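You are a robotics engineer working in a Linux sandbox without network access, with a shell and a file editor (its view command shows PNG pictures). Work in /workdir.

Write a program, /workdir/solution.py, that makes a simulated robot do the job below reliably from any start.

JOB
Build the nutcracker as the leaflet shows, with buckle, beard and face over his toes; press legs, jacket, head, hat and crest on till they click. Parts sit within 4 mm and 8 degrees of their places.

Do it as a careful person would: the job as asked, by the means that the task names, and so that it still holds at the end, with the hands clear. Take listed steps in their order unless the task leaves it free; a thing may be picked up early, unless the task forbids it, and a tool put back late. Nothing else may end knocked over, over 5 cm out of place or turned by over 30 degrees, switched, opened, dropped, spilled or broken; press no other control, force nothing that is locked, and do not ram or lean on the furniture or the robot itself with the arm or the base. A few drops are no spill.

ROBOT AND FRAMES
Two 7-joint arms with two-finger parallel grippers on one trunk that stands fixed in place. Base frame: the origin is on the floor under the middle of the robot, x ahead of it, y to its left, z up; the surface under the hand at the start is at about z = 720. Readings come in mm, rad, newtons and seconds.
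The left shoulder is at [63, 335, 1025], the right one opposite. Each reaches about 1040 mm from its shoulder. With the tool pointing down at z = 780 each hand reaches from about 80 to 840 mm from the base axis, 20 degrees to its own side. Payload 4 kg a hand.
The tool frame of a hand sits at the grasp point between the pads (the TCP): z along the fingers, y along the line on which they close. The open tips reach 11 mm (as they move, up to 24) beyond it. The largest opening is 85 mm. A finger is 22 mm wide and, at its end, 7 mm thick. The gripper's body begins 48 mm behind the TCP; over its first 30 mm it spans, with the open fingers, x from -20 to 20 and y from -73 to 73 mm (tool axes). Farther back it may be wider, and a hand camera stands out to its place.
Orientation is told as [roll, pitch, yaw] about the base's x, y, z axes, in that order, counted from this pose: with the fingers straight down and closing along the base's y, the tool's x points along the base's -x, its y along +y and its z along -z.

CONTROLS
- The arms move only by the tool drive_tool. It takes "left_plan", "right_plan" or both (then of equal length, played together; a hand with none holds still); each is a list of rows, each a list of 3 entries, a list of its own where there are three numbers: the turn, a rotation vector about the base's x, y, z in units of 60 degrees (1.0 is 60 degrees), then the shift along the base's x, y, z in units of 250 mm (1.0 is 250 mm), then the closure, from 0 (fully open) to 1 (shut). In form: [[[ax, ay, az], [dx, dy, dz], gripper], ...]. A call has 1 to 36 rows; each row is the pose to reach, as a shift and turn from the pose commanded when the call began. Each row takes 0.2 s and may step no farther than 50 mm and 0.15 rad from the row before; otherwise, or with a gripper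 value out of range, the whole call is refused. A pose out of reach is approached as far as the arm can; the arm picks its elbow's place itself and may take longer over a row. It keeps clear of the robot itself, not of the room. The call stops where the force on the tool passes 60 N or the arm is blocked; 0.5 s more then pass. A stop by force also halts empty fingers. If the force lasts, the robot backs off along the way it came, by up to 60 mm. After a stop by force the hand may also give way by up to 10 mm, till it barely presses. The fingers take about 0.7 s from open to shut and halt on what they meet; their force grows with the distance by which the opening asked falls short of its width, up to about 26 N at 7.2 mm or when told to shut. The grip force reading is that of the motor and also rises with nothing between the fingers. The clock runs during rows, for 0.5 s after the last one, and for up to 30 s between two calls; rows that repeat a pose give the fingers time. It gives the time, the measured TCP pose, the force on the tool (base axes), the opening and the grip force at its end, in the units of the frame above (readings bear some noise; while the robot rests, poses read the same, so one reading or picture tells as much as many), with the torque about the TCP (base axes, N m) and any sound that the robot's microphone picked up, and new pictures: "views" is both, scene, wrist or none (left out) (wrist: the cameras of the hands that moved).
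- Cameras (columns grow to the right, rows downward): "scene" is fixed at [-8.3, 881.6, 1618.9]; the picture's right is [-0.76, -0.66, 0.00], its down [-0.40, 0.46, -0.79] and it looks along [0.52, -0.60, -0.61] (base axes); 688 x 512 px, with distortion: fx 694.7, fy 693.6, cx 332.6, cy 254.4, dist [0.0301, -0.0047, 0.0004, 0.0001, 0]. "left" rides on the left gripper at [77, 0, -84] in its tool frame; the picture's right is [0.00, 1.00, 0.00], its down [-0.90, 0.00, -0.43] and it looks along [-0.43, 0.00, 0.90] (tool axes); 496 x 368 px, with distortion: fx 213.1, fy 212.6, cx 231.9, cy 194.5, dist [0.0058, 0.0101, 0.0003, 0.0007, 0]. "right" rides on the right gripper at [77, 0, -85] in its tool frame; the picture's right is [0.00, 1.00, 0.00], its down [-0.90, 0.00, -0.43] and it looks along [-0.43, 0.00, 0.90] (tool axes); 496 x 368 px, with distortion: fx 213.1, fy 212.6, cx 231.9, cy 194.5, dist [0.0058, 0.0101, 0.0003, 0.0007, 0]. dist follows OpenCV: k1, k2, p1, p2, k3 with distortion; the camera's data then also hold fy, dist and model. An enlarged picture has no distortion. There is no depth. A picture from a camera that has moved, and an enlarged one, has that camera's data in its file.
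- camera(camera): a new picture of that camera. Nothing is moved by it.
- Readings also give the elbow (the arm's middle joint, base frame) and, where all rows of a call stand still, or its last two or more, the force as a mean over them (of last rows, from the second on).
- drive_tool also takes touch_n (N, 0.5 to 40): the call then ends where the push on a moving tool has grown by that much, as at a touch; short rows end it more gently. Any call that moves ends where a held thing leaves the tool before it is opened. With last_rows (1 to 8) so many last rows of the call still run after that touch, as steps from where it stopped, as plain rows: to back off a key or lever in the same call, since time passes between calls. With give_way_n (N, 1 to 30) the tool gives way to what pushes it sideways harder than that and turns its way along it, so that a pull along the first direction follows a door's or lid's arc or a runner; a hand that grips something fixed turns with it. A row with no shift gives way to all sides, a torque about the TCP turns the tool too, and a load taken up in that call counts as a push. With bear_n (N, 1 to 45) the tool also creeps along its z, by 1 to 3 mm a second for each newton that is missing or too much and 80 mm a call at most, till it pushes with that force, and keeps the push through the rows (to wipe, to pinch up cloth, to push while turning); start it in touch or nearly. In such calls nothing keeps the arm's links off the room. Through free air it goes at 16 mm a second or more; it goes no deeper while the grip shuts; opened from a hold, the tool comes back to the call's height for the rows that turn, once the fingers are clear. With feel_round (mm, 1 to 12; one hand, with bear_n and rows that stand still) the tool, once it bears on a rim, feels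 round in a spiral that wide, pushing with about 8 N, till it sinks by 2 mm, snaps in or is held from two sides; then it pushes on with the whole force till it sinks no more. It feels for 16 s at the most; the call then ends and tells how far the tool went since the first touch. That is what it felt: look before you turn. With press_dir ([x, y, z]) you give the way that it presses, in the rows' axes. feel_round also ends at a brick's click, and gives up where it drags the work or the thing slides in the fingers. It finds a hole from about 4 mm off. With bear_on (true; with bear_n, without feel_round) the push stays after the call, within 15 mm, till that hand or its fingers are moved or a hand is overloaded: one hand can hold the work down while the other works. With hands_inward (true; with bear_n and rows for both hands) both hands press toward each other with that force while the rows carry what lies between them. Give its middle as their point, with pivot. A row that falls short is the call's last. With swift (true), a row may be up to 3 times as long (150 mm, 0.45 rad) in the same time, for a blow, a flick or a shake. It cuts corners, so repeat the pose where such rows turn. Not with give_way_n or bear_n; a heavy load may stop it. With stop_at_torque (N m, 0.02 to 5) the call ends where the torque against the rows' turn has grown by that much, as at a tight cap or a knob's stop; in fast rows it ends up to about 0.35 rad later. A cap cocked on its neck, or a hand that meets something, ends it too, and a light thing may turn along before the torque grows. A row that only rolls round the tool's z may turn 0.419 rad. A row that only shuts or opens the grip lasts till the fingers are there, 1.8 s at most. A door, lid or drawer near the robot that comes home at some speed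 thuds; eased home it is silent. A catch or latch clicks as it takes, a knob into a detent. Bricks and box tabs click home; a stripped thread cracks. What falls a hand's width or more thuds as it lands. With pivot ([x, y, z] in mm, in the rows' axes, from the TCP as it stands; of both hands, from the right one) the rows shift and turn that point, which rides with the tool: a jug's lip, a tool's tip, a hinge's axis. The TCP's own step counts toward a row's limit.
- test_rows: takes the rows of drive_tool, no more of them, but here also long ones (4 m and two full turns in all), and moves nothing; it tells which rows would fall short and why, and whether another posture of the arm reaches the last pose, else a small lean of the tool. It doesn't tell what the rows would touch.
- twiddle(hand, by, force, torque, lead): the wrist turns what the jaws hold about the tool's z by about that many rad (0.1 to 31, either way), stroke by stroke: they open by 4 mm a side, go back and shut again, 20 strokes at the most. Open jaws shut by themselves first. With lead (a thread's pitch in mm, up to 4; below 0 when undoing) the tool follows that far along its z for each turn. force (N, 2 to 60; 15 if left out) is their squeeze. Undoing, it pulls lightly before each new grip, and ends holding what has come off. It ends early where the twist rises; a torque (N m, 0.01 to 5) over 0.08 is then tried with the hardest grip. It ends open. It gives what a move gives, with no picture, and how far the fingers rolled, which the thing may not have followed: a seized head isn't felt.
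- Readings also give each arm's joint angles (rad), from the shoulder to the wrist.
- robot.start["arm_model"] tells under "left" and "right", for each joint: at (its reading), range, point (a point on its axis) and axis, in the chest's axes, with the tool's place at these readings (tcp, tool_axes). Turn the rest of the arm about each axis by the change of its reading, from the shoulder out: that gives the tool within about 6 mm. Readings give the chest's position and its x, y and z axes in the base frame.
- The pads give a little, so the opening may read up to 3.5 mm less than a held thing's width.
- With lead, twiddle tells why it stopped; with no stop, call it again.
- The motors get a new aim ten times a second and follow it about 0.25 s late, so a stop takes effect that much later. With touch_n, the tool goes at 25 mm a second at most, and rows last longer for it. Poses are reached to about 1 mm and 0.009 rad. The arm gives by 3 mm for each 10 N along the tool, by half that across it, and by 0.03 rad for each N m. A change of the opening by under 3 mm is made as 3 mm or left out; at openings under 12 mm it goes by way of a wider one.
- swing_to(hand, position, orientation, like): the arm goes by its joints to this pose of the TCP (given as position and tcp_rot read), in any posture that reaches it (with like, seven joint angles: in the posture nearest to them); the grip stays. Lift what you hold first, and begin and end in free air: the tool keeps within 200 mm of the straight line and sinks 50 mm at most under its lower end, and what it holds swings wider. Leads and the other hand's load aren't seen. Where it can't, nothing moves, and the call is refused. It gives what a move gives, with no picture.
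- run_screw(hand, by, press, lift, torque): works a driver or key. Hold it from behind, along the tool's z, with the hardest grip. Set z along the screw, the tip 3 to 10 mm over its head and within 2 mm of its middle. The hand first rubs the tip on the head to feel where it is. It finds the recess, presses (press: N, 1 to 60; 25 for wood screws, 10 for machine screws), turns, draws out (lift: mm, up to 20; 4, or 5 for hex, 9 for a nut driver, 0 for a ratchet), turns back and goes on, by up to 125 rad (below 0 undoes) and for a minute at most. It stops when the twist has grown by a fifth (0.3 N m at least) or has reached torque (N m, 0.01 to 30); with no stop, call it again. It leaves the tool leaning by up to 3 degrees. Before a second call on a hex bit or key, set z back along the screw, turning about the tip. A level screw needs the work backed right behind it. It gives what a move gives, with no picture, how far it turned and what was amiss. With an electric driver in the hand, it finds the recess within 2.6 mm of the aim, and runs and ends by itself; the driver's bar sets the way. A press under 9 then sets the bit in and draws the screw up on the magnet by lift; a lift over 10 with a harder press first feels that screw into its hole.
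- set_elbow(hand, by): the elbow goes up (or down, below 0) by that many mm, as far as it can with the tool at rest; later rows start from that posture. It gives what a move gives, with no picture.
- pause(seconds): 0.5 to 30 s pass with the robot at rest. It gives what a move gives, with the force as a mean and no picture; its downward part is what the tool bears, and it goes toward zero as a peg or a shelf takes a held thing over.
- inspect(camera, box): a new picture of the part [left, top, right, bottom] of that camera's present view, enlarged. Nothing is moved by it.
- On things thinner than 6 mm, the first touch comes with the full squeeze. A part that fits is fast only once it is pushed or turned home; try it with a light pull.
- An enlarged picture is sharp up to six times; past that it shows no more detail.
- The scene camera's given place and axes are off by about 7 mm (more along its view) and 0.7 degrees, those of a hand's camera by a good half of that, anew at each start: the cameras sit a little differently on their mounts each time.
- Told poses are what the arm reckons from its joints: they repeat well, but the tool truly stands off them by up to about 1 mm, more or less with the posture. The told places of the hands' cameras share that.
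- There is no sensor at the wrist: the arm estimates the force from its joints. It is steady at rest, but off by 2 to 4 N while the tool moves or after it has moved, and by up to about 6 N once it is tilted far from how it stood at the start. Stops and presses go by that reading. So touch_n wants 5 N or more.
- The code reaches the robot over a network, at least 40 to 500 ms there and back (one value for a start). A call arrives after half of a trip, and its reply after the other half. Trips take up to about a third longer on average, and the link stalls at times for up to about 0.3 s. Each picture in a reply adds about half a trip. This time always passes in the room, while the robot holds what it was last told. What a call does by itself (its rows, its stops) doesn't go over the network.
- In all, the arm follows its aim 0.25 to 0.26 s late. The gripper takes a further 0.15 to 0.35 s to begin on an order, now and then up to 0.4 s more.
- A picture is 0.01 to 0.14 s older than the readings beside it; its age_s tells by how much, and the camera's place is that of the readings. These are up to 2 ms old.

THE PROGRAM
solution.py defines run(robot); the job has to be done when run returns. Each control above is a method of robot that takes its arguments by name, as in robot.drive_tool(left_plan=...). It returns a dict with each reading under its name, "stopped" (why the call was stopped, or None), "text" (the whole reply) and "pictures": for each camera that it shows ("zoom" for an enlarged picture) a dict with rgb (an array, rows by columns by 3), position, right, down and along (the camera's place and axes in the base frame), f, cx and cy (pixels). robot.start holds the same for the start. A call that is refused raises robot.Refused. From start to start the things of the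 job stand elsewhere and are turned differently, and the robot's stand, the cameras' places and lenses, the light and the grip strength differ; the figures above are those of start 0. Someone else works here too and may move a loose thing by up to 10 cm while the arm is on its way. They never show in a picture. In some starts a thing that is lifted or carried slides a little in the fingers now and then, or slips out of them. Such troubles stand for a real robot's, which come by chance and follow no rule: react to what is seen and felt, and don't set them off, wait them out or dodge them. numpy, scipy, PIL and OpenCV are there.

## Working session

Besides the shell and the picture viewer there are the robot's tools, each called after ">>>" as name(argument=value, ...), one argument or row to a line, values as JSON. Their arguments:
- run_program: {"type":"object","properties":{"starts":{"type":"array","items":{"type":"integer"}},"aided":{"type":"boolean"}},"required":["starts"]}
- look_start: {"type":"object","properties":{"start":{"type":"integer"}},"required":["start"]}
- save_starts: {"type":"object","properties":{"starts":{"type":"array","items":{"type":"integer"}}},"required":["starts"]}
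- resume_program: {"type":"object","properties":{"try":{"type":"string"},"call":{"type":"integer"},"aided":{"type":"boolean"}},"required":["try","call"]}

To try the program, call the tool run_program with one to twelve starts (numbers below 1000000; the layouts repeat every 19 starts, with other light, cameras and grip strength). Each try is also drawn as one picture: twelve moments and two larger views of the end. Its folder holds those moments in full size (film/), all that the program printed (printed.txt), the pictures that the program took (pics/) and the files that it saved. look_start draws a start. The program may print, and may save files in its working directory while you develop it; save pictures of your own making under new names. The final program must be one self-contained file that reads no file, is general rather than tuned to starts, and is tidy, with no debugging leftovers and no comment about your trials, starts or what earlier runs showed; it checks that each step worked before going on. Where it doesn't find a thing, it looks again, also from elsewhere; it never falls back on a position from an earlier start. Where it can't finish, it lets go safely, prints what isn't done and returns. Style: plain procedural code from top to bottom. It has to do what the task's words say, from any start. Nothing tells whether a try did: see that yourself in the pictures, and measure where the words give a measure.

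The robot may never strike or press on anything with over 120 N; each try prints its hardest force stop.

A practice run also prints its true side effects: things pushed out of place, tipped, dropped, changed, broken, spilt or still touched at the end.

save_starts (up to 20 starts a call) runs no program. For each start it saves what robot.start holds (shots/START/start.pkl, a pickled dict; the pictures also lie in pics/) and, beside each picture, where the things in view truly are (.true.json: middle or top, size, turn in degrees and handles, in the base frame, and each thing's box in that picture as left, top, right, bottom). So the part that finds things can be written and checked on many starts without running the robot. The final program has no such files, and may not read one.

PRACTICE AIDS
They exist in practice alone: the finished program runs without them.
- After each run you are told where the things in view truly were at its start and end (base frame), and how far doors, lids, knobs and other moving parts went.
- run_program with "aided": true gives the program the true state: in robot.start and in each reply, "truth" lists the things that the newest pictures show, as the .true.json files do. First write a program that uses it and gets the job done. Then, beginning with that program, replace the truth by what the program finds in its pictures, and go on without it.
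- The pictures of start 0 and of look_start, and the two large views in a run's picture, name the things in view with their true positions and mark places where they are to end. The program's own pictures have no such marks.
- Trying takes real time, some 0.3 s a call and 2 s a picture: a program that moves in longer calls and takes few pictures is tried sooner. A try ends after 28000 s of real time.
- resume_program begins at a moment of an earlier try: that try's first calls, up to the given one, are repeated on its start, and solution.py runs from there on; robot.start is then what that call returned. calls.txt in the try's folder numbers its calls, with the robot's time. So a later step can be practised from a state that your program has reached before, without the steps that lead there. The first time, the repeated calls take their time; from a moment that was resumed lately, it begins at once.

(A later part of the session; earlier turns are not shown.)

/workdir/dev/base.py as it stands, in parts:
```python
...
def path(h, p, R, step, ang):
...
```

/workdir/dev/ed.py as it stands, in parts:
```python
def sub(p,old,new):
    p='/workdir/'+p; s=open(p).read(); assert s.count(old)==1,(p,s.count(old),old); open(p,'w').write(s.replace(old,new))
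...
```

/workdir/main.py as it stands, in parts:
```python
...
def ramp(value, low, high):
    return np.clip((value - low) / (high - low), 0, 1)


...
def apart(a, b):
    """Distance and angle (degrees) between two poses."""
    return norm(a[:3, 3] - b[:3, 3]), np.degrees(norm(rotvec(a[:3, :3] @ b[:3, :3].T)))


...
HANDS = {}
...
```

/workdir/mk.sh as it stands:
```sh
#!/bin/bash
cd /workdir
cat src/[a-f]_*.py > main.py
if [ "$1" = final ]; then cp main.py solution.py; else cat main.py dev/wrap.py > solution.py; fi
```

```bash
cd /workdir && sed -n '1,149p' src/d_look.py; cat dev/ed.py; grep -h -o "[^.]*left the tool[^.]*\.[^.]*\." runs/054*/printed.txt | sort | uniq -c | head
```

```text
# ---------------------------------------------------------------- looking for things

SURE, LIKELY = 0.75, 0.62
ALIKE = {'leg': 1, 'hat': 1, 'crest': 1, 'staff': 1, 'skirt': 90}       # degrees after which a part looks the same
ROLL_STEP = {'leg': 360, 'hat': 360, 'crest': 360, 'staff': 360, 'skirt': 30, 'jacket': 22.5, 'head': 15, 'arm': 45}
TELLTALE = {'plinth': ('green', 30), 'leg': ('gold', 6), 'skirt': ('red', 15), 'belt': ('gold', 4), 'jacket': ('red', 20),
            'arm': ('red', 9), 'head': ('skin', 13), 'hat': ('blue', 15), 'crest': ('gold', 6),
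            'staff': ('gold', 7)}       # a colour and the size of its patch
HANG = 3       # degrees by which an arm hangs inward
ON_BOARD = {'leg 1': shift(60, -85, 21), 'leg 2': shift(60, -25, 21), 'belt': shift(-45, 5, 21),
            'staff': shift(-40, -55, 5), 'arm 1': shift(33.3, 75, 110) @ turn('y', HANG),
            'arm 2': shift(-33.3, 75, 110) @ turn('z', 180) @ turn('y', HANG)}
LOOSE = ['hat', 'jacket', 'skirt', 'head', 'crest']


def blockers(hand, pose, point, radius, without):
    """The solids of the hand, its load and the other things that could stand between its camera and the point."""
    gap = reading(hand, 'finger_gap')
    normals = np.repeat(np.eye(3), 2, 0) * np.tile([-1, 1], 3)[:, None]
    solids = [np.c_[normals, box * np.tile([-1, 1], 3)] for box in hand_boxes(gap)[:5]]
    solids = moved_solids(solids, pose) + moved_solids(solids[:3], pose @ np.diag([1, -1, 1, 1]))
    eye = apply(pose, hand.mount[:3, 3])
    line = np.linspace(eye, point, 30)
    for name, where in JOB.poses.items():
        model, where = model_of(name), pose @ hand.hold if name == hand.load else where
        if name not in without and norm(line - apply(where, model.middle)).min() < model.radius + radius:
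            solids += moved_solids(model.solids, where)
    return solids


def snap(hand, points=None, margin=0, without=()):
    """A picture from the hand's camera, enlarged to the points and so many mm round them."""
    lens = hand.lens
    lens.pose = tool(hand) @ hand.mount @ hand.eye_error
    middle = half = lens.size / 2
    if points is not None:
        pixels, local = project(lens, points)
        extent = np.ptp(pixels, axis=0) + 2 * margin * lens.f / max(local[:, 2].min(), 50)
        half = half * np.clip(max(extent / lens.size), 1 / 6, 1)
        middle = np.clip((pixels.min(0) + pixels.max(0)) / 2, half, lens.size - half)
    reply = JOB.robot.inspect(camera=hand.name, box=np.r_[middle - half, middle + half].round().astype(int).tolist())
    view = view_of(reply['pictures']['zoom'], hand.eye_error, hand.gain)
    if points is not None:
        view.blockers = blockers(hand, tool(hand), points.mean(0), norm(np.ptp(points, axis=0)) / 2, without)
    return view


def ray(view, pixels):
    return np.concatenate([(pixels - view.centre) / view.f, np.ones_like(pixels[..., :1])], -1) @ view.pose[:3, :3].T


def at_height(view, pixels, height):
    rays = ray(view, pixels)
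    return view.pose[:3, 3] + rays * (height - view.pose[2, 3]) / np.minimum(rays[..., 2:], -1e-3)


def support(name, point):
    """The height of what a loose thing would rest on at this point."""
    for base, half, height in (('board', (85, 115), 21), ('plinth', (65, 47), 24)):
        if name in STEPS and base in JOB.poses:
            if (np.abs(apply(inverse(JOB.poses[base]), point)[:2]) < half).all():
                return JOB.table + height
    return JOB.table


def resting_poses(name):
    """Every way in which the thing can rest on the plane z = 0 about the origin."""
    kind = kind_of(name)
    step = 5 if kind in ('board', 'plinth', 'staff') else 10
    standing = [] if kind in ('arm', 'staff') else [0] if ALIKE.get(kind) == 1 else range(0, ALIKE.get(kind, 360), step)
    rolls = np.arange(0, 360 if kind != 'skirt' else 90, ROLL_STEP[kind]) if kind in ROLL_STEP else []
    lies = [pose for roll in rolls for pose in lying(kind, roll)[:1 + (name in JOB.fallen)]]
    return ([turn('z', yaw) for yaw in standing]
            + [turn('z', yaw) @ pose for pose in lies for yaw in range(0, 360, step if len(lies) < 4 else 15)])


def leaning_poses(name):
    """The thing about the origin, tipped every way, with its lowest point on the plane z = 0."""
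    kind, model = kind_of(name), model_of(name)
    step = {'staff': 6, 'leg': 10}.get(kind, 15)
    poses = [turn('z', yaw) @ turn('y', pitch) @ turn('z', roll) @ shift(-model.middle * UP)
             for pitch in range(step, 150, step) for yaw in np.arange(0, 360, step / np.sin(np.radians(pitch)))
             for roll in np.arange(0, ALIKE.get(kind, 360), ROLL_STEP.get(kind, 30))]
    return [shift(-apply(pose, model.corners)[:, 2].min() * UP) @ pose for pose in poses]


def or_leaning(name, view, fit, floor=None):
    """This fit or, where a fallen part matches the picture clearly better so, one in which it leans on something."""
    model = model_of(name)
    if name in JOB.fallen and 0.4 < fit.quality < 0.85:
        pixel = project(view, apply(fit.pose, model.middle * UP))[0]
        floor = floor or min(support(name, corner) for corner in apply(fit.pose, model.corners[::7]))
        hubs = [(pose, apply(pose, model.middle * UP)) for pose in leaning_poses(name)]
        guesses = [shift(at_height(view, pixel, floor + hub[2]) - hub) @ pose for pose, hub in hubs]
        guesses = [pose for pose, _ in best_shifts(model, view, guesses, (12, 12, 0), 2)[:100]]
        other = locate(model, view, guesses, (0, 0, 0), 2, (8, 8, 5, 8, 8, 8), np.eye(3), tries=7, keep=10)
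        fit = other if other.quality > fit.quality + 0.08 else fit
    return fit


def mistaken(name, pose):
    """Whether a part at this pose would be inside another thing, which must have been taken for it."""
    model = model_of(name)
    return name in JOB.fallen and inside(solids_besides(name), apply(pose, model.skin[::5] - 2 * model.normal[::5])).mean() > 0.4


def in_sight(view, model, pose):
    """How far a fit can be trusted for the share of the thing that is in the picture and not covered, from 0 to 1."""
    points = apply(pose, model.skin[::5])
    shown = in_picture(view, points)
    return ramp(shown.mean(), 0, 0.8) * ramp(np.mean(shown & ~hidden(view.blockers, points, view.pose[:3, 3])), 0.1, 0.6)


def faceless(name, eye):
    """Whether this is the head and an eye at this point of its frame sees only hair, which doesn't tell its turn."""
    return name == 'head' and unit(eye - 25 * UP)[1] > 0.25


def faced(pose, view, reach=180):
    """The head at about this pose, turned by so many degrees at most as its face or the lack of it clearly tells;
    and whether the face shows."""
    angles = np.r_[0:180:3, -180:0:3]
    face, whole = [np.array([evidence(model, pose @ turn('z', angle), view) for angle in angles]) for model in (FACE, MODELS['head'])]
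    scores = ranking(face, 0.5, 0.25)
    totals = np.where(np.abs(angles) <= reach, scores + 0.4 * ranking(whole), -np.inf)
    best = totals.argmax()
    shows = scores[best] > 0.07
    if abs(angles[best]) > 5 and totals[best] > totals[0] + 0.04 and (shows or scores[0] < -0.05):
        pose = refine(MODELS['head'], pose @ turn('z', angles[best]), view, np.eye(3), np.array([1.5, 1.5, 0.5, 1, 1, 1]), 2)
    return pose, shows


def buckled(pose, view):
    """The belt at about this pose, turned a little where its buckle and its square hole clearly tell so."""
    poses = [pose @ turn('z', angle) for angle in np.r_[0:25:2, -24:0:2]]
    scores = ranking(np.array([evidence(MODELS['belt'], other, view) for other in poses]))
    return poses[scores.argmax()] if scores.max() > scores[0] + 0.03 else pose


def turned_like(old, pose, step):
    """The pose, turned about its z by whole steps of so many degrees till it is nearest to the old one."""
    offset = old[:3, :3].T @ pose[:3, :3]
    angle = np.degrees(np.arctan2(offset[0, 1] - offset[1, 0], offset[0, 0] + offset[1, 1]))
    return pose @ turn('z', step * round(angle / step))


def nearest_alike(name, pose, old, view, reach=180):
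def sub(p,old,new):
    p='/workdir/'+p; s=open(p).read(); assert s.count(old)==1,(p,s.count(old),old); open(p,'w').write(s.replace(old,new))
def cut(p,a,b,new):
    p='/workdir/'+p; s=open(p).read(); i=s.index(a); j=s.index(b,i) if b else len(s); open(p,'w').write(s[:i]+new+s[j:])
```

```bash
cd /workdir && cat dev/t_flow.py; cat dev/flow_all.sh; cat dev/wrap.py
```

```text
"""Runs the real step logic on a kinematic stand-in (no pictures, no physics)."""
import sys,time,pickle,warnings; warnings.simplefilter("ignore"); sys.path.insert(0,'/workdir'); sys.path.insert(0,'/workdir/dev')
import main as M
from main import *
from t_plan import world
np.set_printoptions(precision=0,suppress=True,linewidth=200)
LOG=[]; ST=Bag(width=0,far=0)
class Fake:
    class Refused(Exception): pass
    def __init__(s): s.r=dict(JOB.reply,stopped=None,text=''); s.tw={h:None for h in HANDS}
    def put(s,h,T):
        tw=posture(HANDS[h],T).twist; s.tw[h]=tw if s.tw[h] is None else s.tw[h]+wrap(tw-s.tw[h])
        s.r[h+'_position']=T[:3,3].tolist(); s.r[h+'_tcp_rot']=Rot.from_matrix((T@DOWN)[:3,:3]).as_euler('xyz').tolist()
        s.r[h+'_joint angles']=[0,.5,0,1.5,0,1,HANDS[h].side*s.tw[h]]
    def drive_tool(s,**k):
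        h='left' if 'left_plan' in k else 'right'; T0=tool(HANDS[h]); s.r=dict(s.r,text='')
        last=T0
        for a,d,g in k[h+'_plan']:
            T=frame(spin(np.array(a)*np.radians(60))@T0[:3,:3],T0[:3,3]+np.array(d)*250); s.put(h,T); ST.far+=apart(T,last)[0]; last=T
        s.r[h+'_finger_gap']=ST.width if g==1 else 85*(1-g)
        if 'bear_n' in k: s.r['text']='snap'
        return s.r
    def test_rows(s,**k): return dict(text='every row is in reach')
    def pause(s,**k): return s.r
    def swing_to(s,hand,position,orientation,like): s.tw[hand]=None; s.put(hand,frame(Rot.from_euler('xyz',orientation).as_matrix(),position)@DOWN); LOG.append('swing'); return s.r
M.look_at_part=lambda hand,name,*a:True
M.find_tip=lambda *a:None
M.look_at_load=lambda hand,*a:True
M.measure_figure=lambda hand,place,c:JOB.poses['plinth']@place
def _sits(hand,name,wanted):
    JOB.poses[name]=wanted
    if kind_of(name)=='arm' or PUSH:
        ok=M.stand_to_see(hand,name,wanted,[(0.4, 1, 0.7), (0.4, -1, 0.7), (1, 0, 0.7)] if kind_of(name)=='arm' else [(0.7, -1, 0.9), (-0.7, -1, 0.9)])
        LOG.append('see%.0f'%np.degrees(np.arcsin(unit(apply(tool(hand),hand.mount[:3,3])-apply(wanted,model_of(name).middle))[2])) if ok else 'NOSEE')
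    if PUSH and name!='belt': LOG.append('push' if M.push_down(name,10) else 'NOPUSH')
    return Bag(pose=wanted,high=0,right=True)
M.look_at_place=_sits
PUSH='-p' in sys.argv
_plan,_travel=M.plan,M.travel
def plan(name,goals,holder=None):
    m=_plan(name,goals,holder)
    if m and not holder:
        ST.width=m.width; LOG.append(f"{m.hand.name[0]}{m.width:.0f}/{np.degrees(np.arccos(-(m.start@m.grip)[2,2].clip(-1,1))):.0f}"+(f'L{m.lean}' if m.lean else '')+('h' if m.goal is None else ''))
    return m
def travel(hand,goal,*a,**k):
    r=_travel(hand,goal,*a,**k)
    if not r:
        LOG.append('X'+sys._getframe(1).f_code.co_name)
        if DEBUG: pickle.dump((vars(JOB)|dict(robot=None),HANDS,hand.name,goal),open('/tmp/fail.pkl','wb')); raise SystemExit(' '.join(LOG))
    return r
M.plan,M.travel=plan,travel
DEBUG='-d' in sys.argv
def sim(s,only):
    world(s); rng=np.random.default_rng(int(time.time()))
    if '-j' in sys.argv:
        for name in list(JOB.poses): T=JOB.poses[name]; JOB.poses[name]=shift(*rng.normal(0,1.5,2),rng.normal(0,0.5))@about(T[:3,3],turn('z',rng.normal(0,0.5 if name in('leaflet','board') else 1.5)))@T
    JOB.robot=Fake(); LOG.clear(); t0=time.time(); ST.far=0
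    for h in HANDS.values(): JOB.robot.put(h.name,shift(575,300*h.side,1025)@turn('y',-28)@turn('z',180)@DOWN)
    JOB.reply=JOB.robot.r
    try:
        for name in STEPS:
            if only and kind_of(name) not in only:
                JOB.placed[name]=STEPS[name][0][name.endswith('2')]; JOB.poses[name]=JOB.poses['plinth']@JOB.placed[name]; continue
            LOG.append('|'+name[:3]); M.fit_part(name)
        for h in HANDS.values(): M.park(h)
    except GiveUp as e: LOG.append('GIVEUP '+str(e))
    out=[]
    for x in LOG:
        if out and out[-1].rstrip('+')==x: out[-1]+='+'
        else: out.append(x)
    print(s,' '.join(out)[:620],f'({time.time()-t0:.0f}s {ST.far/1000:.0f}m)',flush=True)
if __name__=='__main__':
    only=[a for a in sys.argv[1:] if a.isalpha()]
    for s in [int(a) for a in sys.argv[1:] if a.isdigit()] or range(19): sim(s,only)
#!/bin/bash
cd /workdir; export OMP_NUM_THREADS=1
python3 dev/t_flow.py 0 2 4 6 8 10 12 14 16 18 "$@" > /tmp/pl1.txt 2>&1 & python3 dev/t_flow.py 1 3 5 7 9 11 13 15 17 "$@" > /tmp/pl2.txt 2>&1; wait; cat /tmp/pl1.txt /tmp/pl2.txt | sort -n


# ================= development only: logging =================
import pickle as _pk, time as _tm, os as _os, sys as _sys
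np.set_printoptions(precision=1, suppress=True, linewidth=200)
_N = Bag(call=0, pic=0, fit=0, depth=0, t0=_tm.process_time())
def _d(T):
    if T[2, 2] > 0.7: r = Rot.from_matrix(T[:3, :3]).as_euler('xyz', degrees=True)
    else: r = Rot.from_matrix(T[:3, :3]).as_euler('ZYZ', degrees=True)
    return f"{T[:3, 3]}{'' if T[2, 2] > 0.7 else 'zyz'}{r}"
def _log(*a): print(f"[{_N.call} t{JOB.reply.get('time', 0):.0f} c{_tm.process_time() - _N.t0:.0f}]" + ' ' * _N.depth, *a, flush=True)
class _Rec:
    def __init__(self, robot): self.r = robot; self.start = robot.start; self.Refused = robot.Refused
    def __getattr__(self, k):
        def call(**kw):
            _N.call += 1
            try: r = getattr(self.r, k)(**kw)
            except self.Refused as e:
                _log('REFUSED', k, e); raise
            if k == 'inspect':
                _N.pic += 1
                _pk.dump(r['pictures']['zoom'], open(f'p{_N.pic:03d}.pkl', 'wb'))
                _N.truth = r.get('truth')
                if _N.truth is not None: _pk.dump(r['truth'], open(f't{_N.pic:03d}.pkl', 'wb'))
            elif k == 'test_rows':
                if 'every row is in reach' not in r['text']: _log('test:', r['text'][:260].replace('\n', ' / '))
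            else:
                h = kw.get('hand') or ('right' if 'right_plan' in kw else 'left')
                ex = [l for l in r['text'].split('\n') if l and not l.startswith(('left_', 'right_', 'chest', 'time', 'left joints', 'right joints', 'truth'))]
                o = {a: b for a, b in kw.items() if 'plan' not in a and a not in ('press_dir', 'swift')}
                _log('.', k[:5], h[0], len(kw.get(h + '_plan', [])), o or '', np.array(r[h + '_position']), 'F', np.array(r[h + '_force']), 'gap', r[h + '_finger_gap'], 'j', np.array(r[h + '_joint angles']), ex or '')
            return r
        return call
def _trace(name, show):
    f = globals()[name]
    def g(*a, **k):
        if show is None: _log('>', name, *[x.name if hasattr(x, 'side') else x for x in a if isinstance(x, (str, bool, int, float)) or hasattr(x, 'side')])
        _N.depth += 1
        try: r = f(*a, **k)
        finally: _N.depth -= 1
        if show is not None: _log('=', name, show(r, *a, **k))
        elif r is not None: _log('<', name, getattr(r, 'name', r))
        return r
    globals()[name] = g
def _overlay(model, pose, view):
    im = (255 * (view.rgb / 255) ** 0.8).astype(np.uint8)
    for u, v in project(view, apply(pose, visible(model, pose, view, 900).edge))[0]: cv2.circle(im, (int(u + .5), int(v + .5)), 0, (0, 255, 0), 1)
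    return im
_WORD = dict(leaflet='leaflet', board='board', plinth='plinth', leg='leg', skirt='skirt', belt='belt', jacket='jacket', arm='arm', head='head', hat='tall hat', crest='crest', staff='staff')
def _err(kind, pose):
    kind = kind.rstrip('+')
    if not getattr(_N, 'truth', None) or kind not in _WORD: return ''
    c = apply(pose, MODELS[kind].middle)
    ts = [t for t in _N.truth if t['name'].endswith(_WORD[kind])]
    if not ts: return 'ERR unseen'
    t = min(ts, key=lambda t: norm(c - t['centre']))
    yaw = (np.degrees(np.arctan2(pose[1, 0], pose[0, 0])) - t['yaw'] + 180) % 360 - 180
    step = ALIKE.get(kind, 360); yaw = (yaw + step / 2) % step - step / 2
    return f"ERR {c - t['centre']} yaw {yaw:.0f} tilt {np.degrees(np.arccos(pose[2, 2].clip(-1, 1))):.0f}/{t['tilt']}"
def _show_locate(r, model, view, guesses, *a, **k):
    _N.fit += 1; e = evidence(model, r.pose, view)
    kind = getattr(model, 'tag', None) or next((n for n, m in MODELS.items() if m is model), 'figure')
    im = _overlay(model, r.pose, view); cv2.putText(im, f'{_N.fit} p{_N.pic} {kind} {r.quality:.2f}', (4, 18), 0, 0.6, (255, 255, 0), 2)
    cv2.imwrite(f'f{_N.fit:03d}.jpg', im[..., ::-1])
    _pk.dump((kind, dict(JOB.placed), _N.pic, view.pose, view.blockers, view.gain if hasattr(view, 'gain') else None, guesses, a, k, r), open(f'f{_N.fit:03d}.pkl', 'wb'))
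    return f'f{_N.fit} p{_N.pic} {kind} q{r.quality:.2f} e{e[0] / e[1]:.2f} c{e[2] / e[3]:.2f} n{len(guesses)} {_d(r.pose)} {_err(kind, r.pose)}'
_with_riders = with_riders
def with_riders(name, riders):
    m = _with_riders(name, riders); m.tag = name + '+'; return m
_view_of = view_of
def view_of(picture, eye_error, gain):
    v = _view_of(picture, eye_error, gain); v.gain = gain; return v
_trace('locate', _show_locate)
_trace('solve_eye', lambda r, hand, shots, marks: f"{len(shots)} res {r:.2f} eye {hand.eye_error[:3, 3]} {np.degrees(rotvec(hand.eye_error[:3, :3])).round(2).tolist()} plinth {_d(JOB.poses['plinth'])}")
_trace('plan', lambda r, name, goals, holder=None: r and f"{name} {r.hand.name} w{r.width:.1f} lean{r.lean} tilt {np.degrees(np.arccos(-(r.start@r.grip)[2, 2].clip(-1, 1))):.0f} at {(r.start@r.grip)[:3, 3]} goal {r.goal} end {_d(r.end)}")
_trace('look_at_load', lambda r, hand, lean=0: f"{r} hold {_d(DOWN @ hand.hold)}")
_trace('look_at_tip', lambda r, hand, e: f'p{_N.pic} {r} exp {e} d {r - e}')
_trace('measure_figure', lambda r, *a: r is not None and _d(r))
_trace('look_at_place', lambda r, *a: r and f'{_d(r.pose)} high {r.high:.1f} right {r.right}')
_trace('travel', lambda r, hand, goal, *a, **k: f"{r} {hand.name}")
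for _n in 'fit_part take set_down put_on lose search_for find calibrate park make_sure look_at_part push_down put_aside holds_steady nudge_clear look_on_figure'.split(): _trace(_n, None)
_fit_part = fit_part
def fit_part(name):
    if name in JOB.placed: return
    _pk.dump((_N.call, {k: v for k, v in vars(JOB).items() if k not in ('robot', 'reply', 'grips', 'shunned')}, {h: {k: v for k, v in vars(x).items() if k != 'lens'} for h, x in HANDS.items()}), open(f"state_{name.replace(' ', '')}.pkl", 'wb'))
    return _fit_part(name)
_run = _main = run
def run(robot):
    _stdout = _sys.stdout; _N.robot = robot
    _sys.stdout = open('log.txt', 'w')
    try:
        if _os.path.exists('/workdir/dev/hook.py'):
            exec(open('/workdir/dev/hook.py').read(), globals())
        _run(_Rec(robot))
    finally:
        _sys.stdout.close(); _sys.stdout = _stdout
        print(''.join(l for l in open('log.txt') if not l.startswith('['))[-600:])
```

```bash
cd /workdir && grep -h "left the tool" runs/05[0-4]*/log.txt | cut -c1-330 | head -12; sed -n '/^def lying/,/^def /p' src/a_shapes.py; grep -n "'arm'" src/a_shapes.py; sed -n '/^def tightness/,$p' src/e_plan.py
```

```text
[146 t197 c53]    . drive l 24  [728.1 370.5 892. ] F [ 1.3 -1.5  1.9] gap 7.6 j [ 0.2  1.1  1.   0.7 -0.8  1.6 -1.4] ['stopped in row 11 (left hand): the held thing left the tool; the commanded pose is now the measured one']
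[123 t178 c42]    . drive l 14  [598.9  89.7 904. ] F [-0.5  1.3 -1.2] gap 0.0 j [ 0.2  0.7 -0.3  1.4  0.3  0.9  0. ] ['heard: thud', 'stopped in row 11 (left hand): the held thing left the tool; the commanded pose is now the measured one']
[187 t300 c68]    . drive l 21  [630.5 -43.9 863.5] F [-1.2 -0.1  2.5] gap 0.0 j [ 0.7  0.7  0.1  1.7 -1.3 -0.1 -0.5] ['heard: thud', 'stopped in row 14 (left hand): the held thing left the tool; the commanded pose is now the measured one']
[332 t497 c118]    . drive r 18  [ 746.8 -173.   812.7] F [-1.1 -1.8  0.9] gap 0.0 j [ 0.2  1.2 -0.1  0.6  0.   1.3  0.6] ['stopped in row 4 (right hand): the held thing left the tool; the commanded pose is now the measured one']
[131 t190 c44]    . drive r 15  [ 715.8 -254.9  859.7] F [-1.  -0.5 -0.7] gap 0.0 j [-0.   0.9 -0.3  1.2  0.4  0.9 -0.5] ['stopped in row 5 (right hand): the held thing left the tool; the commanded pose is now the measured one']
[149 t216 c48]    . drive r 18  [ 701.7 -195.7  884.2] F [-0.6  0.5 -1.2] gap 0.0 j [-0.1  0.9 -0.2  1.1 -0.3  1.1 -1.7] ['stopped in row 5 (right hand): the held thing left the tool; the commanded pose is now the measured one']
[246 t383 c79]    . drive r 29  [ 673.1 -288.6  830. ] F [-1.4 -0.7 -0.5] gap 12.9 j [-0.6  1.  -0.7  1.6 -0.   0.5  0.4] ['stopped in row 8 (right hand): the held thing left the tool; the commanded pose is now the measured one']
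[268 t424 c92]    . drive r 26  [ 715.8 -357.   810.6] F [-0.8 -1.2 -1.3] gap 14.0 j [-0.7  1.1 -0.6  1.3 -0.6  0.7 -1.2] ['stopped in row 26 (right hand): the held thing left the tool; the commanded pose is now the measured one']
[290 t476 c109]    . drive r 21  [ 687.7 -175.   877.6] F [-1.3  0.   0.2] gap 0.3 j [-0.1  0.9 -0.8  1.2  0.8  1.   0.3] ['stopped in row 15 (right hand): the held thing left the tool; the commanded pose is now the measured one']
[433 t738 c162]   . drive r 6  [ 697.5 -144.6  786.5] F [-0.8  0.4  0.5] gap 6.7 j [ 0.5  1.   0.7  1.4 -1.2  1.  -1.4] ['stopped in row 6 (right hand): the held thing left the tool; the commanded pose is now the measured one']
[251 t409 c86]    . drive l 23  [ 670.7  269.4 1010.1] F [-0.2  0.7  1.7] gap 0.0 j [-0.   0.9 -0.3  0.6  0.2  1.7 -0. ] ['heard: thud', 'stopped in row 15 (left hand): the held thing left the tool; the commanded pose is now the measured one']
[285 t517 c163]    . drive l 31  [689.9 242.3 894.8] F [ 0.9  0.9 -0.1] gap 0.0 j [ 0.1  0.9 -0.5  1.1  0.7  1.3  0.4] ['stopped in row 5 (left hand): the held thing left the tool; the commanded pose is now the measured one']
121:    'arm': [squared('gold', (18.4, 10.4, 0), (18.9, 10.9, 1), (18.9, 10.9, 4.2), (18.6, 10.6, 5.2), (17.9, 9.9, 5.9),
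def tightness(hand, pose, width, cloud, rise=25):
    """How cramped it is to take or leave a part at this tool pose and to rise from it; endless where the hand doesn't fit."""
    least = -2 if JOB.cramped else 1
    room = clearance(hand, np.array([pose, shift(rise * UP) @ pose]), width, cloud).min()
    if room > least:
        backed = np.array([pose @ shift(0, 0, -far) for far in (0, 30, 60)])
        room = min(room, clearance(hand, backed, opening_for(width), cloud).min())
    return 1.5 * (max(12 - room, 0) / 11) ** 2 + max(1 - room, 0) if room > least else np.inf


def plan(name, goals, holder=None):
    """The first move of the easiest chain of at most four that takes the part to one of the goals.

    A move takes the part with one hand and leaves it at a goal or on a free spot of the table. With a holder, the
    first move goes on with the grip that this hand has.
    """
    grips, cloud, hands = grips_of(kind_of(name)), obstacles(name), list(HANDS.values())
    count = len(grips.pose)
    poses, widths = np.vstack([grips.pose] * 2), np.tile(grips.width, 2)
    dislikes, owners = np.tile(grips.dislike, 2) + 4, np.repeat([0, 1], count)
    starts = turned_copies(name, JOB.poses[name])
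    if holder:
        poses, widths = np.vstack([poses, inverse(holder.hold)[None]]), np.r_[widths, holder.width]
        dislikes, owners, starts = np.r_[dislikes, np.inf], np.r_[owners, hands.index(holder)], []
    stations, cost, checked = [], np.zeros((0, len(poses))), np.zeros((0, len(poses)), bool)
    boxes = np.array([hand_boxes(gap) for gap in np.r_[widths, opening_for(widths)]])
    for with_halts in (False, True):
        added = halts(name, cloud, JOB.poses[name]) if with_halts else goals + starts
        rows = np.zeros((len(added), len(poses)))
        for row, station in zip(rows, added):
            tools = station @ poses
            row[(above_table(np.vstack([tools] * 2), boxes).reshape(2, -1) < (-2 if holder else 0 if JOB.cramped else 1.3)).any(0)] = np.inf
            for i, hand in enumerate(hands):
                wanted = (owners == i) & (row == 0)
                row[wanted] = effort(hand, tools[wanted]) + with_halts * (0.1 + near_edge(station))
                if not with_halts and len(starts) and any(station is start for start in starts):
                    row[wanted] += 0.25 * ramp(np.sum(tools[wanted, :3, :3] * tool(hand)[:3, :3], (1, 2)), 3, 2.8)
        stations += added
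        cost, checked = np.vstack([cost, rows]), np.vstack([checked, np.isinf(rows)])
        while chain := cheapest_chain(cost, dislikes, len(goals), len(starts), 4 if with_halts else 1):
            unchecked = [(station, grip, rivals) for station, grip, rivals in chain if not checked[station, grip]]
            if not unchecked:
                grip, end = chain[0][1], chain[0 if holder else 1][0]
                return Bag(hand=hands[owners[grip]], width=widths[grip], lean=grips.lean[grip % count],
                           start=stations[chain[0][0]], grip=poses[grip], end=stations[end],
                           goal=end if end < len(goals) else None)
            for station, grip, rivals in unchecked:
                order = np.argsort(np.where(checked[station], np.inf, cost[station] + rivals))
                for other in {grip, *order[:25 if with_halts else 8]}:
                    if not checked[station, other]:
                        cost[station, other] += tightness(hands[owners[other]], stations[station] @ poses[other],
                                                          widths[other], cloud, hover(name) if station < len(goals) else 25)
                        checked[station, other] = True
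    return None


def cheapest_chain(cost, dislikes, goals, starts, moves):
    """The (station, grip, cost of each grip otherwise) at each taking and leaving along the cheapest chain.

    Rows of cost are stations: goals, starts, then halts. Columns are grips; with no starts the last is in hand.
    """
    to_go = np.r_[np.zeros(goals), np.full(len(cost) - goals, np.inf)]
    stages = []
    for _ in range(moves):
        leaving = cost + to_go[:, None]
        carrying = leaving.min(0)
        taking = cost + (carrying + dislikes)
        stages.append((leaving.argmin(0), taking.argmin(1), carrying + dislikes))
        best = taking.min(1)
        to_go = np.r_[np.zeros(goals), np.full(starts, np.inf), best[goals + starts:]]
    if np.isinf(best[goals:goals + starts].min() if starts else carrying[-1]):
        return []
    chain, station = [], goals + best[goals:goals + starts].argmin() if starts else None
    for leave, take, onward in stages[::-1]:
        grip, so_far = len(dislikes) - 1, np.full(len(dislikes), np.inf)
        if station is not None:
            grip, so_far = take[station], cost[station] + dislikes
            chain.append((station, grip, onward))
        station = leave[grip]
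        chain.append((station, grip, so_far))
        if station < goals:
            return chain
```

```bash
cd /workdir && sed -n '85,211p' src/a_shapes.py; sed -n '1,126p' src/e_plan.py
```

```text
                              for i, j in ((1, -1), (1, 1), (-1, 1), (-1, -1))] for x, y, z, *off in profile], float)


def painted(radius, corners):
    """An outline on a round piece, from corners given as (degrees from the front, height)."""
    a, z = np.hstack(np.linspace(corners, np.roll(corners, -1, 0), 1 + 16 // len(corners), endpoint=False)).reshape(-1, 2).T
    return 'paint', np.c_[radius * np.sin(np.radians(a)), -radius * np.cos(np.radians(a)), z][None]


def pair(make, x):
    return [make(x), make(-x)]


SHAPES = {
    'leaflet': [squared('white', (210, 1.5, 0, 1.5), (210, 1.5, 265, 154.5)),
                squared('white', (210, 94, 0, 99), (210, 94, 3, 99))],
    'board': [squared('wood', (85, 115, 0), (85, 115, 20.5)),
              squared('wood', (28, 11.2, 20.5), (28, 11.2, 109.5), at=(0, 75))],
    'plinth': [squared('green', (65, 47, 0), (65, 47, 23), (64, 46, 24)),
               turned('hole', (5.5, 24), at=(-47, -28), sides=12),
               *pair(lambda x: turned('wood', (4, 24), (4, 35.8), (2.8, 37), at=(x, 0), sides=12), 14.5),
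               *pair(lambda x: turned('black', (9.5, 24), (8.7, 28.6), (6.7, 32.7), (3.6, 35.2), (0.5, 36.2),
                                      at=(x, -24), sides=16, oval=1.16), 14.5)],
    'leg': [turned('black', (11.8, 0), (11.8, 6), (10.7, 13), (12.1, 36.6)),
            turned('gold', (13, 36.6), (13, 41), (11.6, 42)), turned('white', (11.6, 42), (12.6, 68)),
            turned('wood', (4, 68), (4, 77.5), (2.6, 79), sides=12), turned('hole', (5.3, 0), sides=12)],
    'skirt': [turned('gold', (29, 0), (29, 4.9), sides=32), turned('red', (29, 4.9), (28.6, 11), (25.1, 28), sides=32),
              squared('wood', (9, 9, 28), (9, 9, 49.5), (7.5, 7.5, 51))],
    'belt': [turned('black', (25.2, 0), (26, 0.8), (26, 10.2), (25.2, 11), sides=32),
             squared('hole', (9.3, 9.3, 11)), squared('hole', (10.3, 10.3, 0)),
             squared('gold', (7.9, 1.4, 0.5), (7.9, 1.4, 10.5), at=(0, -26.8))],
    'jacket': [turned('red', (24, 0), (25, 1), (28, 57), (27, 58), sides=32), turned('gold', (12.5, 58), (12.5, 66)),
               squared('wood', (7, 7, 66), (7, 7, 75.5), (5.5, 5.5, 77)), squared('hole', (10.4, 10.4, 0)),
               *pair(lambda x: squared('hole', (5.3, 6.3, 58), at=(x, 0)), 19.5),
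               squared('red', (5, 3.6, 3, 38.5), (5, 3.6, 52, 29.4)),
               squared('white', (1, 3.3, 28.4, -26.8), (11, 3.3, 43.8, -28.8), (11, 3.3, 63.9, -28.8))],
    'arm': [squared('gold', (18.4, 10.4, 0), (18.9, 10.9, 1), (18.9, 10.9, 4.2), (18.6, 10.6, 5.2), (17.9, 9.9, 5.9),
                    (16.9, 8.9, 6.2)),
            squared('wood', (3, 4, -12.5), (4, 5, -11.5), (4, 5, 0), at=(-13.3, 0)),
            turned('gold', (10.6, -7.4), (10.6, 0), at=(7.7, 0), sides=20),
            turned('red', (9.15, -53), (10.4, -7.4), at=(7.7, 0), sides=20),
            turned('gold', (9.25, -60.5), (9.25, -53), at=(7.7, 0), sides=20),
            turned('white', (0.5, -76.3), (7.75, -72), (8.6, -66.3), (6.3, -60.5), at=(7.7, 0), sides=16)],
    'head': [turned('white', (27.2, 2), (27.2, 21), (24.2, 40.7), sides=20, arc=(-15, 195)),
             turned('skin', (22.6, 0), (23.6, 1), (24, 41), (23, 42), sides=32),
             squared('skin', (3.6, 5.5, 18, -25.5), (1.5, 2, 31, -22)),
             turned('wood', (6, 42), (6, 51.5), (4.5, 53), sides=16), squared('hole', (8.3, 8.3, 0)),
             painted(23.7, [(-22, 2.9), (22, 2.9), (22, 9.8), (-22, 9.8)]),
             *pair(lambda x: painted(23.8, [(42.5 * x, 19.4), (20 * x, 17.4), (9 * x, 17.3), (9 * x, 13.2), (27.5 * x, 12.8)]), 1),
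             *pair(lambda x: painted(23.9, [(x + 5.8 * np.cos(a), 27.6 + 2.9 * np.sin(a)) for a in np.arange(17) * 0.37]), 23)],
    'hat': [turned('gold', (26, 0), (26, 7.6), sides=32), turned('blue', (26, 7.6), (25, 8.9), (27.4, 34.7), sides=32),
            turned('gold', (27.4, 34.7), (28.1, 38.9), sides=32), turned('blue', (28.1, 38.9), (27, 40), sides=32),
            turned('wood', (3.5, 40), (3.5, 47.8), (2.3, 49), sides=12), turned('hole', (7.2, 0), sides=16)],
    'crest': [turned('gold', (9, 0), (9, 9.4), (6.35, 12.3), (9, 15.7), (9.5, 20.4), (6.9, 25.2), (1.7, 28.3), sides=20),
              turned('hole', (4.9, 0), sides=12)],
    'staff': [turned('white', (4.4, 0), (4.4, 137), sides=16),
              turned('gold', (6.9, 137), (6.9, 150), (4.1, 152), (9, 157.5), (9, 164), (3, 171), sides=16)],
}


def build(pieces, spacing):
    """Turns pieces into convex solids (for sight lines), points on their edges and coloured points on their skin."""
    solids, edges, skin = [], [], []
    for colour, rings in pieces:
        count, sides = rings.shape[:2]
        after = np.roll(rings, -1, 1)
        if colour in ('hole', 'paint'):
            outs = unit(rings[0] * [1, 1, 0]) if colour == 'paint' else [UP if rings[0, 0, 2] > 0 else -UP] * sides
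            edges += [(a, b, out, out, True) for a, b, out in zip(rings[0], after[0], outs)]
            continue
        faces = unit(np.cross(after[1:] - rings[:-1], rings[1:] - after[:-1]))
        around = np.concatenate([np.tile(-UP, (1, sides, 1)), faces, np.tile(UP, (1, sides, 1))])
        for i, j in np.ndindex(count, sides):
            edges.append((rings[i, j], after[i, j], around[i, j], around[i + 1, j], around[i, j] @ around[i + 1, j] < 0.85))
        for i, j in np.ndindex(count - 1, sides):
            edges.append((rings[i, j], rings[i + 1, j], faces[i, j - 1], faces[i, j], sides == 4))
        for i in range(count - 1):
            normals = np.vstack([faces[i], -UP, UP])
            solids.append(np.c_[normals, np.sum(normals * np.vstack([rings[i], rings[i, 0], rings[i + 1, 0]]), 1)])
        middles = np.repeat(rings[[0, -1]].mean(1, keepdims=True), sides, 1)
        low = np.concatenate([middles[:1], rings])
        high = np.concatenate([rings, middles[1:]])
        corners = np.array([low, np.roll(low, -1, 1), np.roll(high, -1, 1), high]).reshape(4, -1, 3)
        for a, b, c in (corners[[0, 1, 2]], corners[[0, 2, 3]]):
            area = norm(np.cross(b - a, c - a)) / 2
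            skin.append(np.c_[a, b, c, around.reshape(-1, 3), area, np.full(len(a), COLOURS.index(colour))])
    rows = []
    for a, b, left, right, sharp in edges:
        steps = int(norm(b - a) / spacing * 1.5 + 0.75)
        rows += [np.r_[a + (b - a) * (i + 0.5) / steps, unit(b - a), left, right, sharp] for i in range(steps)]
    rows, skin = np.array(rows), np.vstack(skin)
    area = np.cumsum(skin[:, 12])
    marks = np.arange(0.5, area[-1] / spacing ** 2)
    skin = skin[np.searchsorted(area, marks * spacing ** 2)]
    u, v = np.sqrt(marks * 0.7548777 % 1)[:, None], (marks * 0.5698403 % 1)[:, None]
    points = (1 - u) * skin[:, :3] + u * (1 - v) * skin[:, 3:6] + u * v * skin[:, 6:9]
    outer = ~inside(solids, points + 0.3 * skin[:, 9:12])
    corners = np.vstack([rings.reshape(-1, 3) for _, rings in pieces])
    return Bag(solids=solids, edge=rows[:, :3], along=rows[:, 3:6], left=rows[:, 6:9], right=rows[:, 9:12],
               sharp=rows[:, 12] > 0, skin=points[outer], normal=skin[outer, 9:12], colour=skin[outer, 13].astype(int),
               corners=corners, middle=(corners.min(0) + corners.max(0)) / 2,
               radius=norm(corners.max(0) - corners.min(0)) / 2)


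def inside(solids, points):
    return np.any([(points @ planes[:, :3].T < planes[:, 3]).all(1) for planes in solids], 0)


def hidden(solids, points, eye):
    """Which of the points have one of the solids between them and the eye."""
    rays = unit(eye - points)
    start = points + 0.4 * rays
    out = np.zeros(len(points), bool)
    for planes in solids:
        rate = rays @ planes[:, :3].T
        meet = (planes[:, 3] - 0.03 - start @ planes[:, :3].T) / np.where(np.abs(rate) < 1e-9, 1e-9, rate)
        enter = np.where(rate < 0, meet, 0).max(1).clip(0)
        out |= enter < np.minimum(np.where(rate >= 0, meet, 1e4).min(1), norm(eye - points))
    return out


SPACING = {'leaflet': 12, 'board': 5, 'plinth': 3, 'crest': 1.3}
MODELS = {kind: build(pieces, SPACING.get(kind, 2)) for kind, pieces in SHAPES.items()}
FACE = build(SHAPES['head'][2:3] + SHAPES['head'][5:], 1)       # the nose and the paint
FACE.solids = MODELS['head'].solids
TIP = build([turned('white', (2.9, 0), (4.4, 1.5), (4.4, 12), sides=16)], 0.7)       # the staff's foot, with no upper rim
vars(TIP).update({key: vars(TIP)[key][TIP.edge[:, 2] < 11.5] for key in ('edge', 'along', 'left', 'right', 'sharp')})


# ---------------------------------------------------------------- planning grips

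def grip_lines(point, widest, headings=(0,), dislike=0.0, slant=0, lean=0):
    """Ways to close the fingers about a point of a part; heading 0 closes along its y.

    A slant tips the closing line toward the part's axis. So does a lean, but the part then rights itself in the grip.
    """
    return [Bag(pose=turn('z', heading * bool(slant)) @ shift(point) @ turn('z', heading * (not slant)) @ turn('x', slant)
                @ DOWN, widest=widest, dislike=dislike, lean=lean, skew=11 if slant % 90 else 3.5) for heading in headings]


def round_from(least):
    """Headings at least so many degrees off the part's front and back."""
    return [heading for heading in range(0, 360, 15) if least <= heading % 180 <= 180 - least]


SQUARE = (0, 90, 180, 270)
GRIP_LINES = {
    'leg': grip_lines((0, 0, 58), 27),
    'skirt': grip_lines((0, 0, 41), 19, SQUARE) + grip_lines((0, 0, 14), 59, round_from(0), 0.8),
    'belt': grip_lines((0, 0, 8), 53, round_from(30)),
    'jacket': (grip_lines((0, 0, 48), 57, round_from(60)) + grip_lines((0, 0, 54), 68, (0, 180), 0.5)
               + grip_lines((0, 0, 74), 15, SQUARE, 0.8) + grip_lines((0, -25, 29), 59, range(0, 360, 30), 1, 90)
               + grip_lines((0, 25, 29), 59, range(0, 360, 30), 1, -90)),
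    'arm': (sum((grip_lines((9.5, 0, -1), 23, (0, 180), abs(lean) / 5, lean=lean) for lean in (0, -8, 8, -12, 12, -16, 16, -20, 20)), [])
            + grip_lines((7.7, 0, -20), 21.5, (0, 180), 1) + grip_lines((7.7, 0, -38), 21.5, round_from(0), 2)),
    'head': grip_lines((0, 0, 30), 49, round_from(30)),
    'hat': grip_lines((0, 0, 30), 57),
    'crest': (grip_lines((0, 0, 18), 20) + grip_lines((0, 0, 14), 29, dislike=1.5, slant=90)
              + sum((grip_lines((0, 0, 14), 33, dislike=2.5, slant=slant) for slant in (-60, -40, -20, 20, 40, 60)), [])),
    'staff': (grip_lines((0, 0, 100), 10) + grip_lines((0, 0, 70), 10, dislike=0.2)
              + grip_lines((0, 0, 161), 19, dislike=1.5)),
}
TILTS = [0] + [side * tilt for tilt in (5, 12, 25, 38, 50, 63, 76, 90, 102, 115, 130) for side in (1, -1)]
PAD_SPOTS = [(0, 16, 0), (0, 10, 0.25), (0, 7, 0.5), (0, 5, 0.8), (6, 5, 1.1), (-6, 5, 1.1), (0, 3, 1.8)]     # aside, deep, dislike
FITS_EVERY = {'leg': 15, 'hat': 15, 'crest': 15, 'staff': 15, 'skirt': 180}       # degrees


def opening_for(width):
    return np.minimum(width + (9 if JOB.cramped else 14), 85)


def pinch(points):
    """What the pads would meet, from points about the finger tips: its width, its middle, and by how far the two
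    touches miss each other. None if a small error in placing the pads would change the width."""
    edge = np.maximum(np.abs(points[:, 0]) - 11, np.abs(points[:, 2] + 19) - 19)
    if not (edge < -2).any() or np.ptp(points[edge < 2, 1]) - np.ptp(points[edge < -2, 1]) > 3:
        return None
    points = points[edge < 0]
    low, high = points[:, 1].min(), points[:, 1].max()
    one, other = points[points[:, 1] < low + 0.4, ::2], points[points[:, 1] > high - 0.4, ::2]
    return Bag(width=high - low, middle=(high + low) / 2, skew=cKDTree(one).query(other)[0].min())


def blindness(kind, eye):
    """How badly a camera at this point of the part's frame can tell the part's pose."""
    model = MODELS[kind]
    points, normals = [values[::1 + len(values) // 200] for values in (model.skin, model.normal)]
    points = points[np.sum(unit(eye - points) * normals, 1) > 0.3]
    heights = points[~hidden(model.solids, points, eye), 2]
    return 2 * ramp(np.ptp(heights) / np.ptp(model.skin[:, 2]), 0.6, 0.3) + 0.5 * faceless(kind, eye)


def grips_of(kind):
    """All grips of a part: tool poses in the part's frame, with widths and dislikes."""
    if kind not in JOB.grips:
        firm = build(firm_pieces(kind), 1.2)
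        points, rows = np.float32(np.vstack([firm.skin, firm.edge[firm.sharp]])), []
        for line, tilt, (aside, deep, shallow) in product(GRIP_LINES[kind], TILTS, PAD_SPOTS):
            tips = turn('y', tilt) @ shift(aside, 0, deep)
            met = pinch(apply(inverse(line.pose @ tips), points))
            if met and met.width < line.widest and met.skew < line.skew and (deep == 10 or not line.lean):
                pose = line.pose @ turn('x', -line.lean) @ tips @ shift(0, met.middle, -tip(met.width))
                if box_distance(pose[None], hand_boxes(met.width)[2:], points[::3])[0] > 1:
                    blind = blindness(kind, apply(pose, HANDS['left'].mount[:3, 3]))
                    rows.append((pose, met.width, line.dislike + shallow + blind, line.lean))
        JOB.grips[kind] = Bag(**dict(zip(('pose', 'width', 'dislike', 'lean'), map(np.array, zip(*rows)))))
    return JOB.grips[kind]


def roll_of(pose):
    """How far a lying part is rolled about its own axis."""
    return np.degrees(np.arctan2(pose[2, 1], -pose[2, 0]))


def turned_copies(name, pose):
    """The poses in which the part would do as well; a round one that lies gets its y axis level."""
    step = FITS_EVERY.get(kind_of(name), 360)
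    first = -roll_of(pose) if step < 90 and pose[2, 2] < 0.7 else 0
    return [pose @ turn('z', first + yaw) for yaw in range(0, 360, step)]


def table_top():
    """The part of the table that is known to be there: all that lies between the things on it."""
    feet = np.vstack([apply(pose, model_of(name).corners)[:, :2] for name, pose in JOB.poses.items()])
    return Delaunay(feet[ConvexHull(feet).vertices])


def free_spots(name, cloud):
    """A few roomy places on the table, among the things that stood there."""
    spots = np.mgrid[570:780:25, -500:550:25, :1].reshape(3, -1).T + JOB.table * UP
    for side in ((30, 0), (-30, 0), (0, 30), (0, -30)):
        spots = spots[JOB.top.find_simplex(spots[:, :2] + side) >= 0]
    room = cloud.tree.query(spots + 20 * UP)[0]
    worth = np.minimum(room, 120) - norm(spots - JOB.poses[name][:3, 3]) / 12 - np.abs(spots[:, 0] - 650) / 10
    chosen = []
    for i in np.argsort(-worth):
        if room[i] > 62 and len(chosen) < 5 and all(norm(spots[i] - other) > 80 for other in chosen):
            chosen.append(spots[i])
    return chosen


def halts(name, cloud, resting):
    """Poses in which the part could be put down on the way, to be taken anew."""
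    kind = kind_of(name)
    rests = [] if kind in ('arm', 'staff') else [np.eye(4)]
    if kind == 'arm' and resting[2, 2] < 0.7:
        rests += [shift(0, 0, 6.2) @ turn('y', 180), lying(kind, 0)[0], lying(kind, 180)[0]]
    if resting[2, 2] < 0.7:
        rests += lying(kind, roll_of(turned_copies(name, resting)[0]))[:1]
    return [shift(spot) @ turn('z', yaw) @ rest for spot in free_spots(name, cloud) for rest in rests
            for yaw in range(0, 360, 15)]
```

```bash
cd /workdir && python3 - <<'E'
import sys; sys.path.insert(0,'dev')
from ed import *
sub('dev/t_flow.py',"ST.far+=apart(T,last)[0]; last=T","""ST.far+=apart(T,last)[0]
            if HANDS[h].load:
                p=(T@HANDS[h].hold)[:3,3]; w=apart(T,last)[0]; ST.load+=w; ST.risk+=w*float(ramp(p[0],640,560)*ramp(p[2]-720,80,200))
            last=T""")
sub('dev/t_flow.py',"t0=time.time(); ST.far=0","t0=time.time(); ST.far=ST.load=ST.risk=0")
sub('dev/t_flow.py',"{ST.far/1000:.0f}m)'","{ST.far/1000:.0f}m L{ST.load:.0f} R{ST.risk:.0f})'")
E
./mk.sh; time dev/flow_all.sh > /tmp/flow0.txt; grep -o '([0-9]*s.*' /tmp/flow0.txt | tr '\n' ' '; grep -c GIVEUP /tmp/flow0.txt
```

```text
Still running in the background as job /tmp/bash_jobs.1000/10e2bed4398e (pid 14560).
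```

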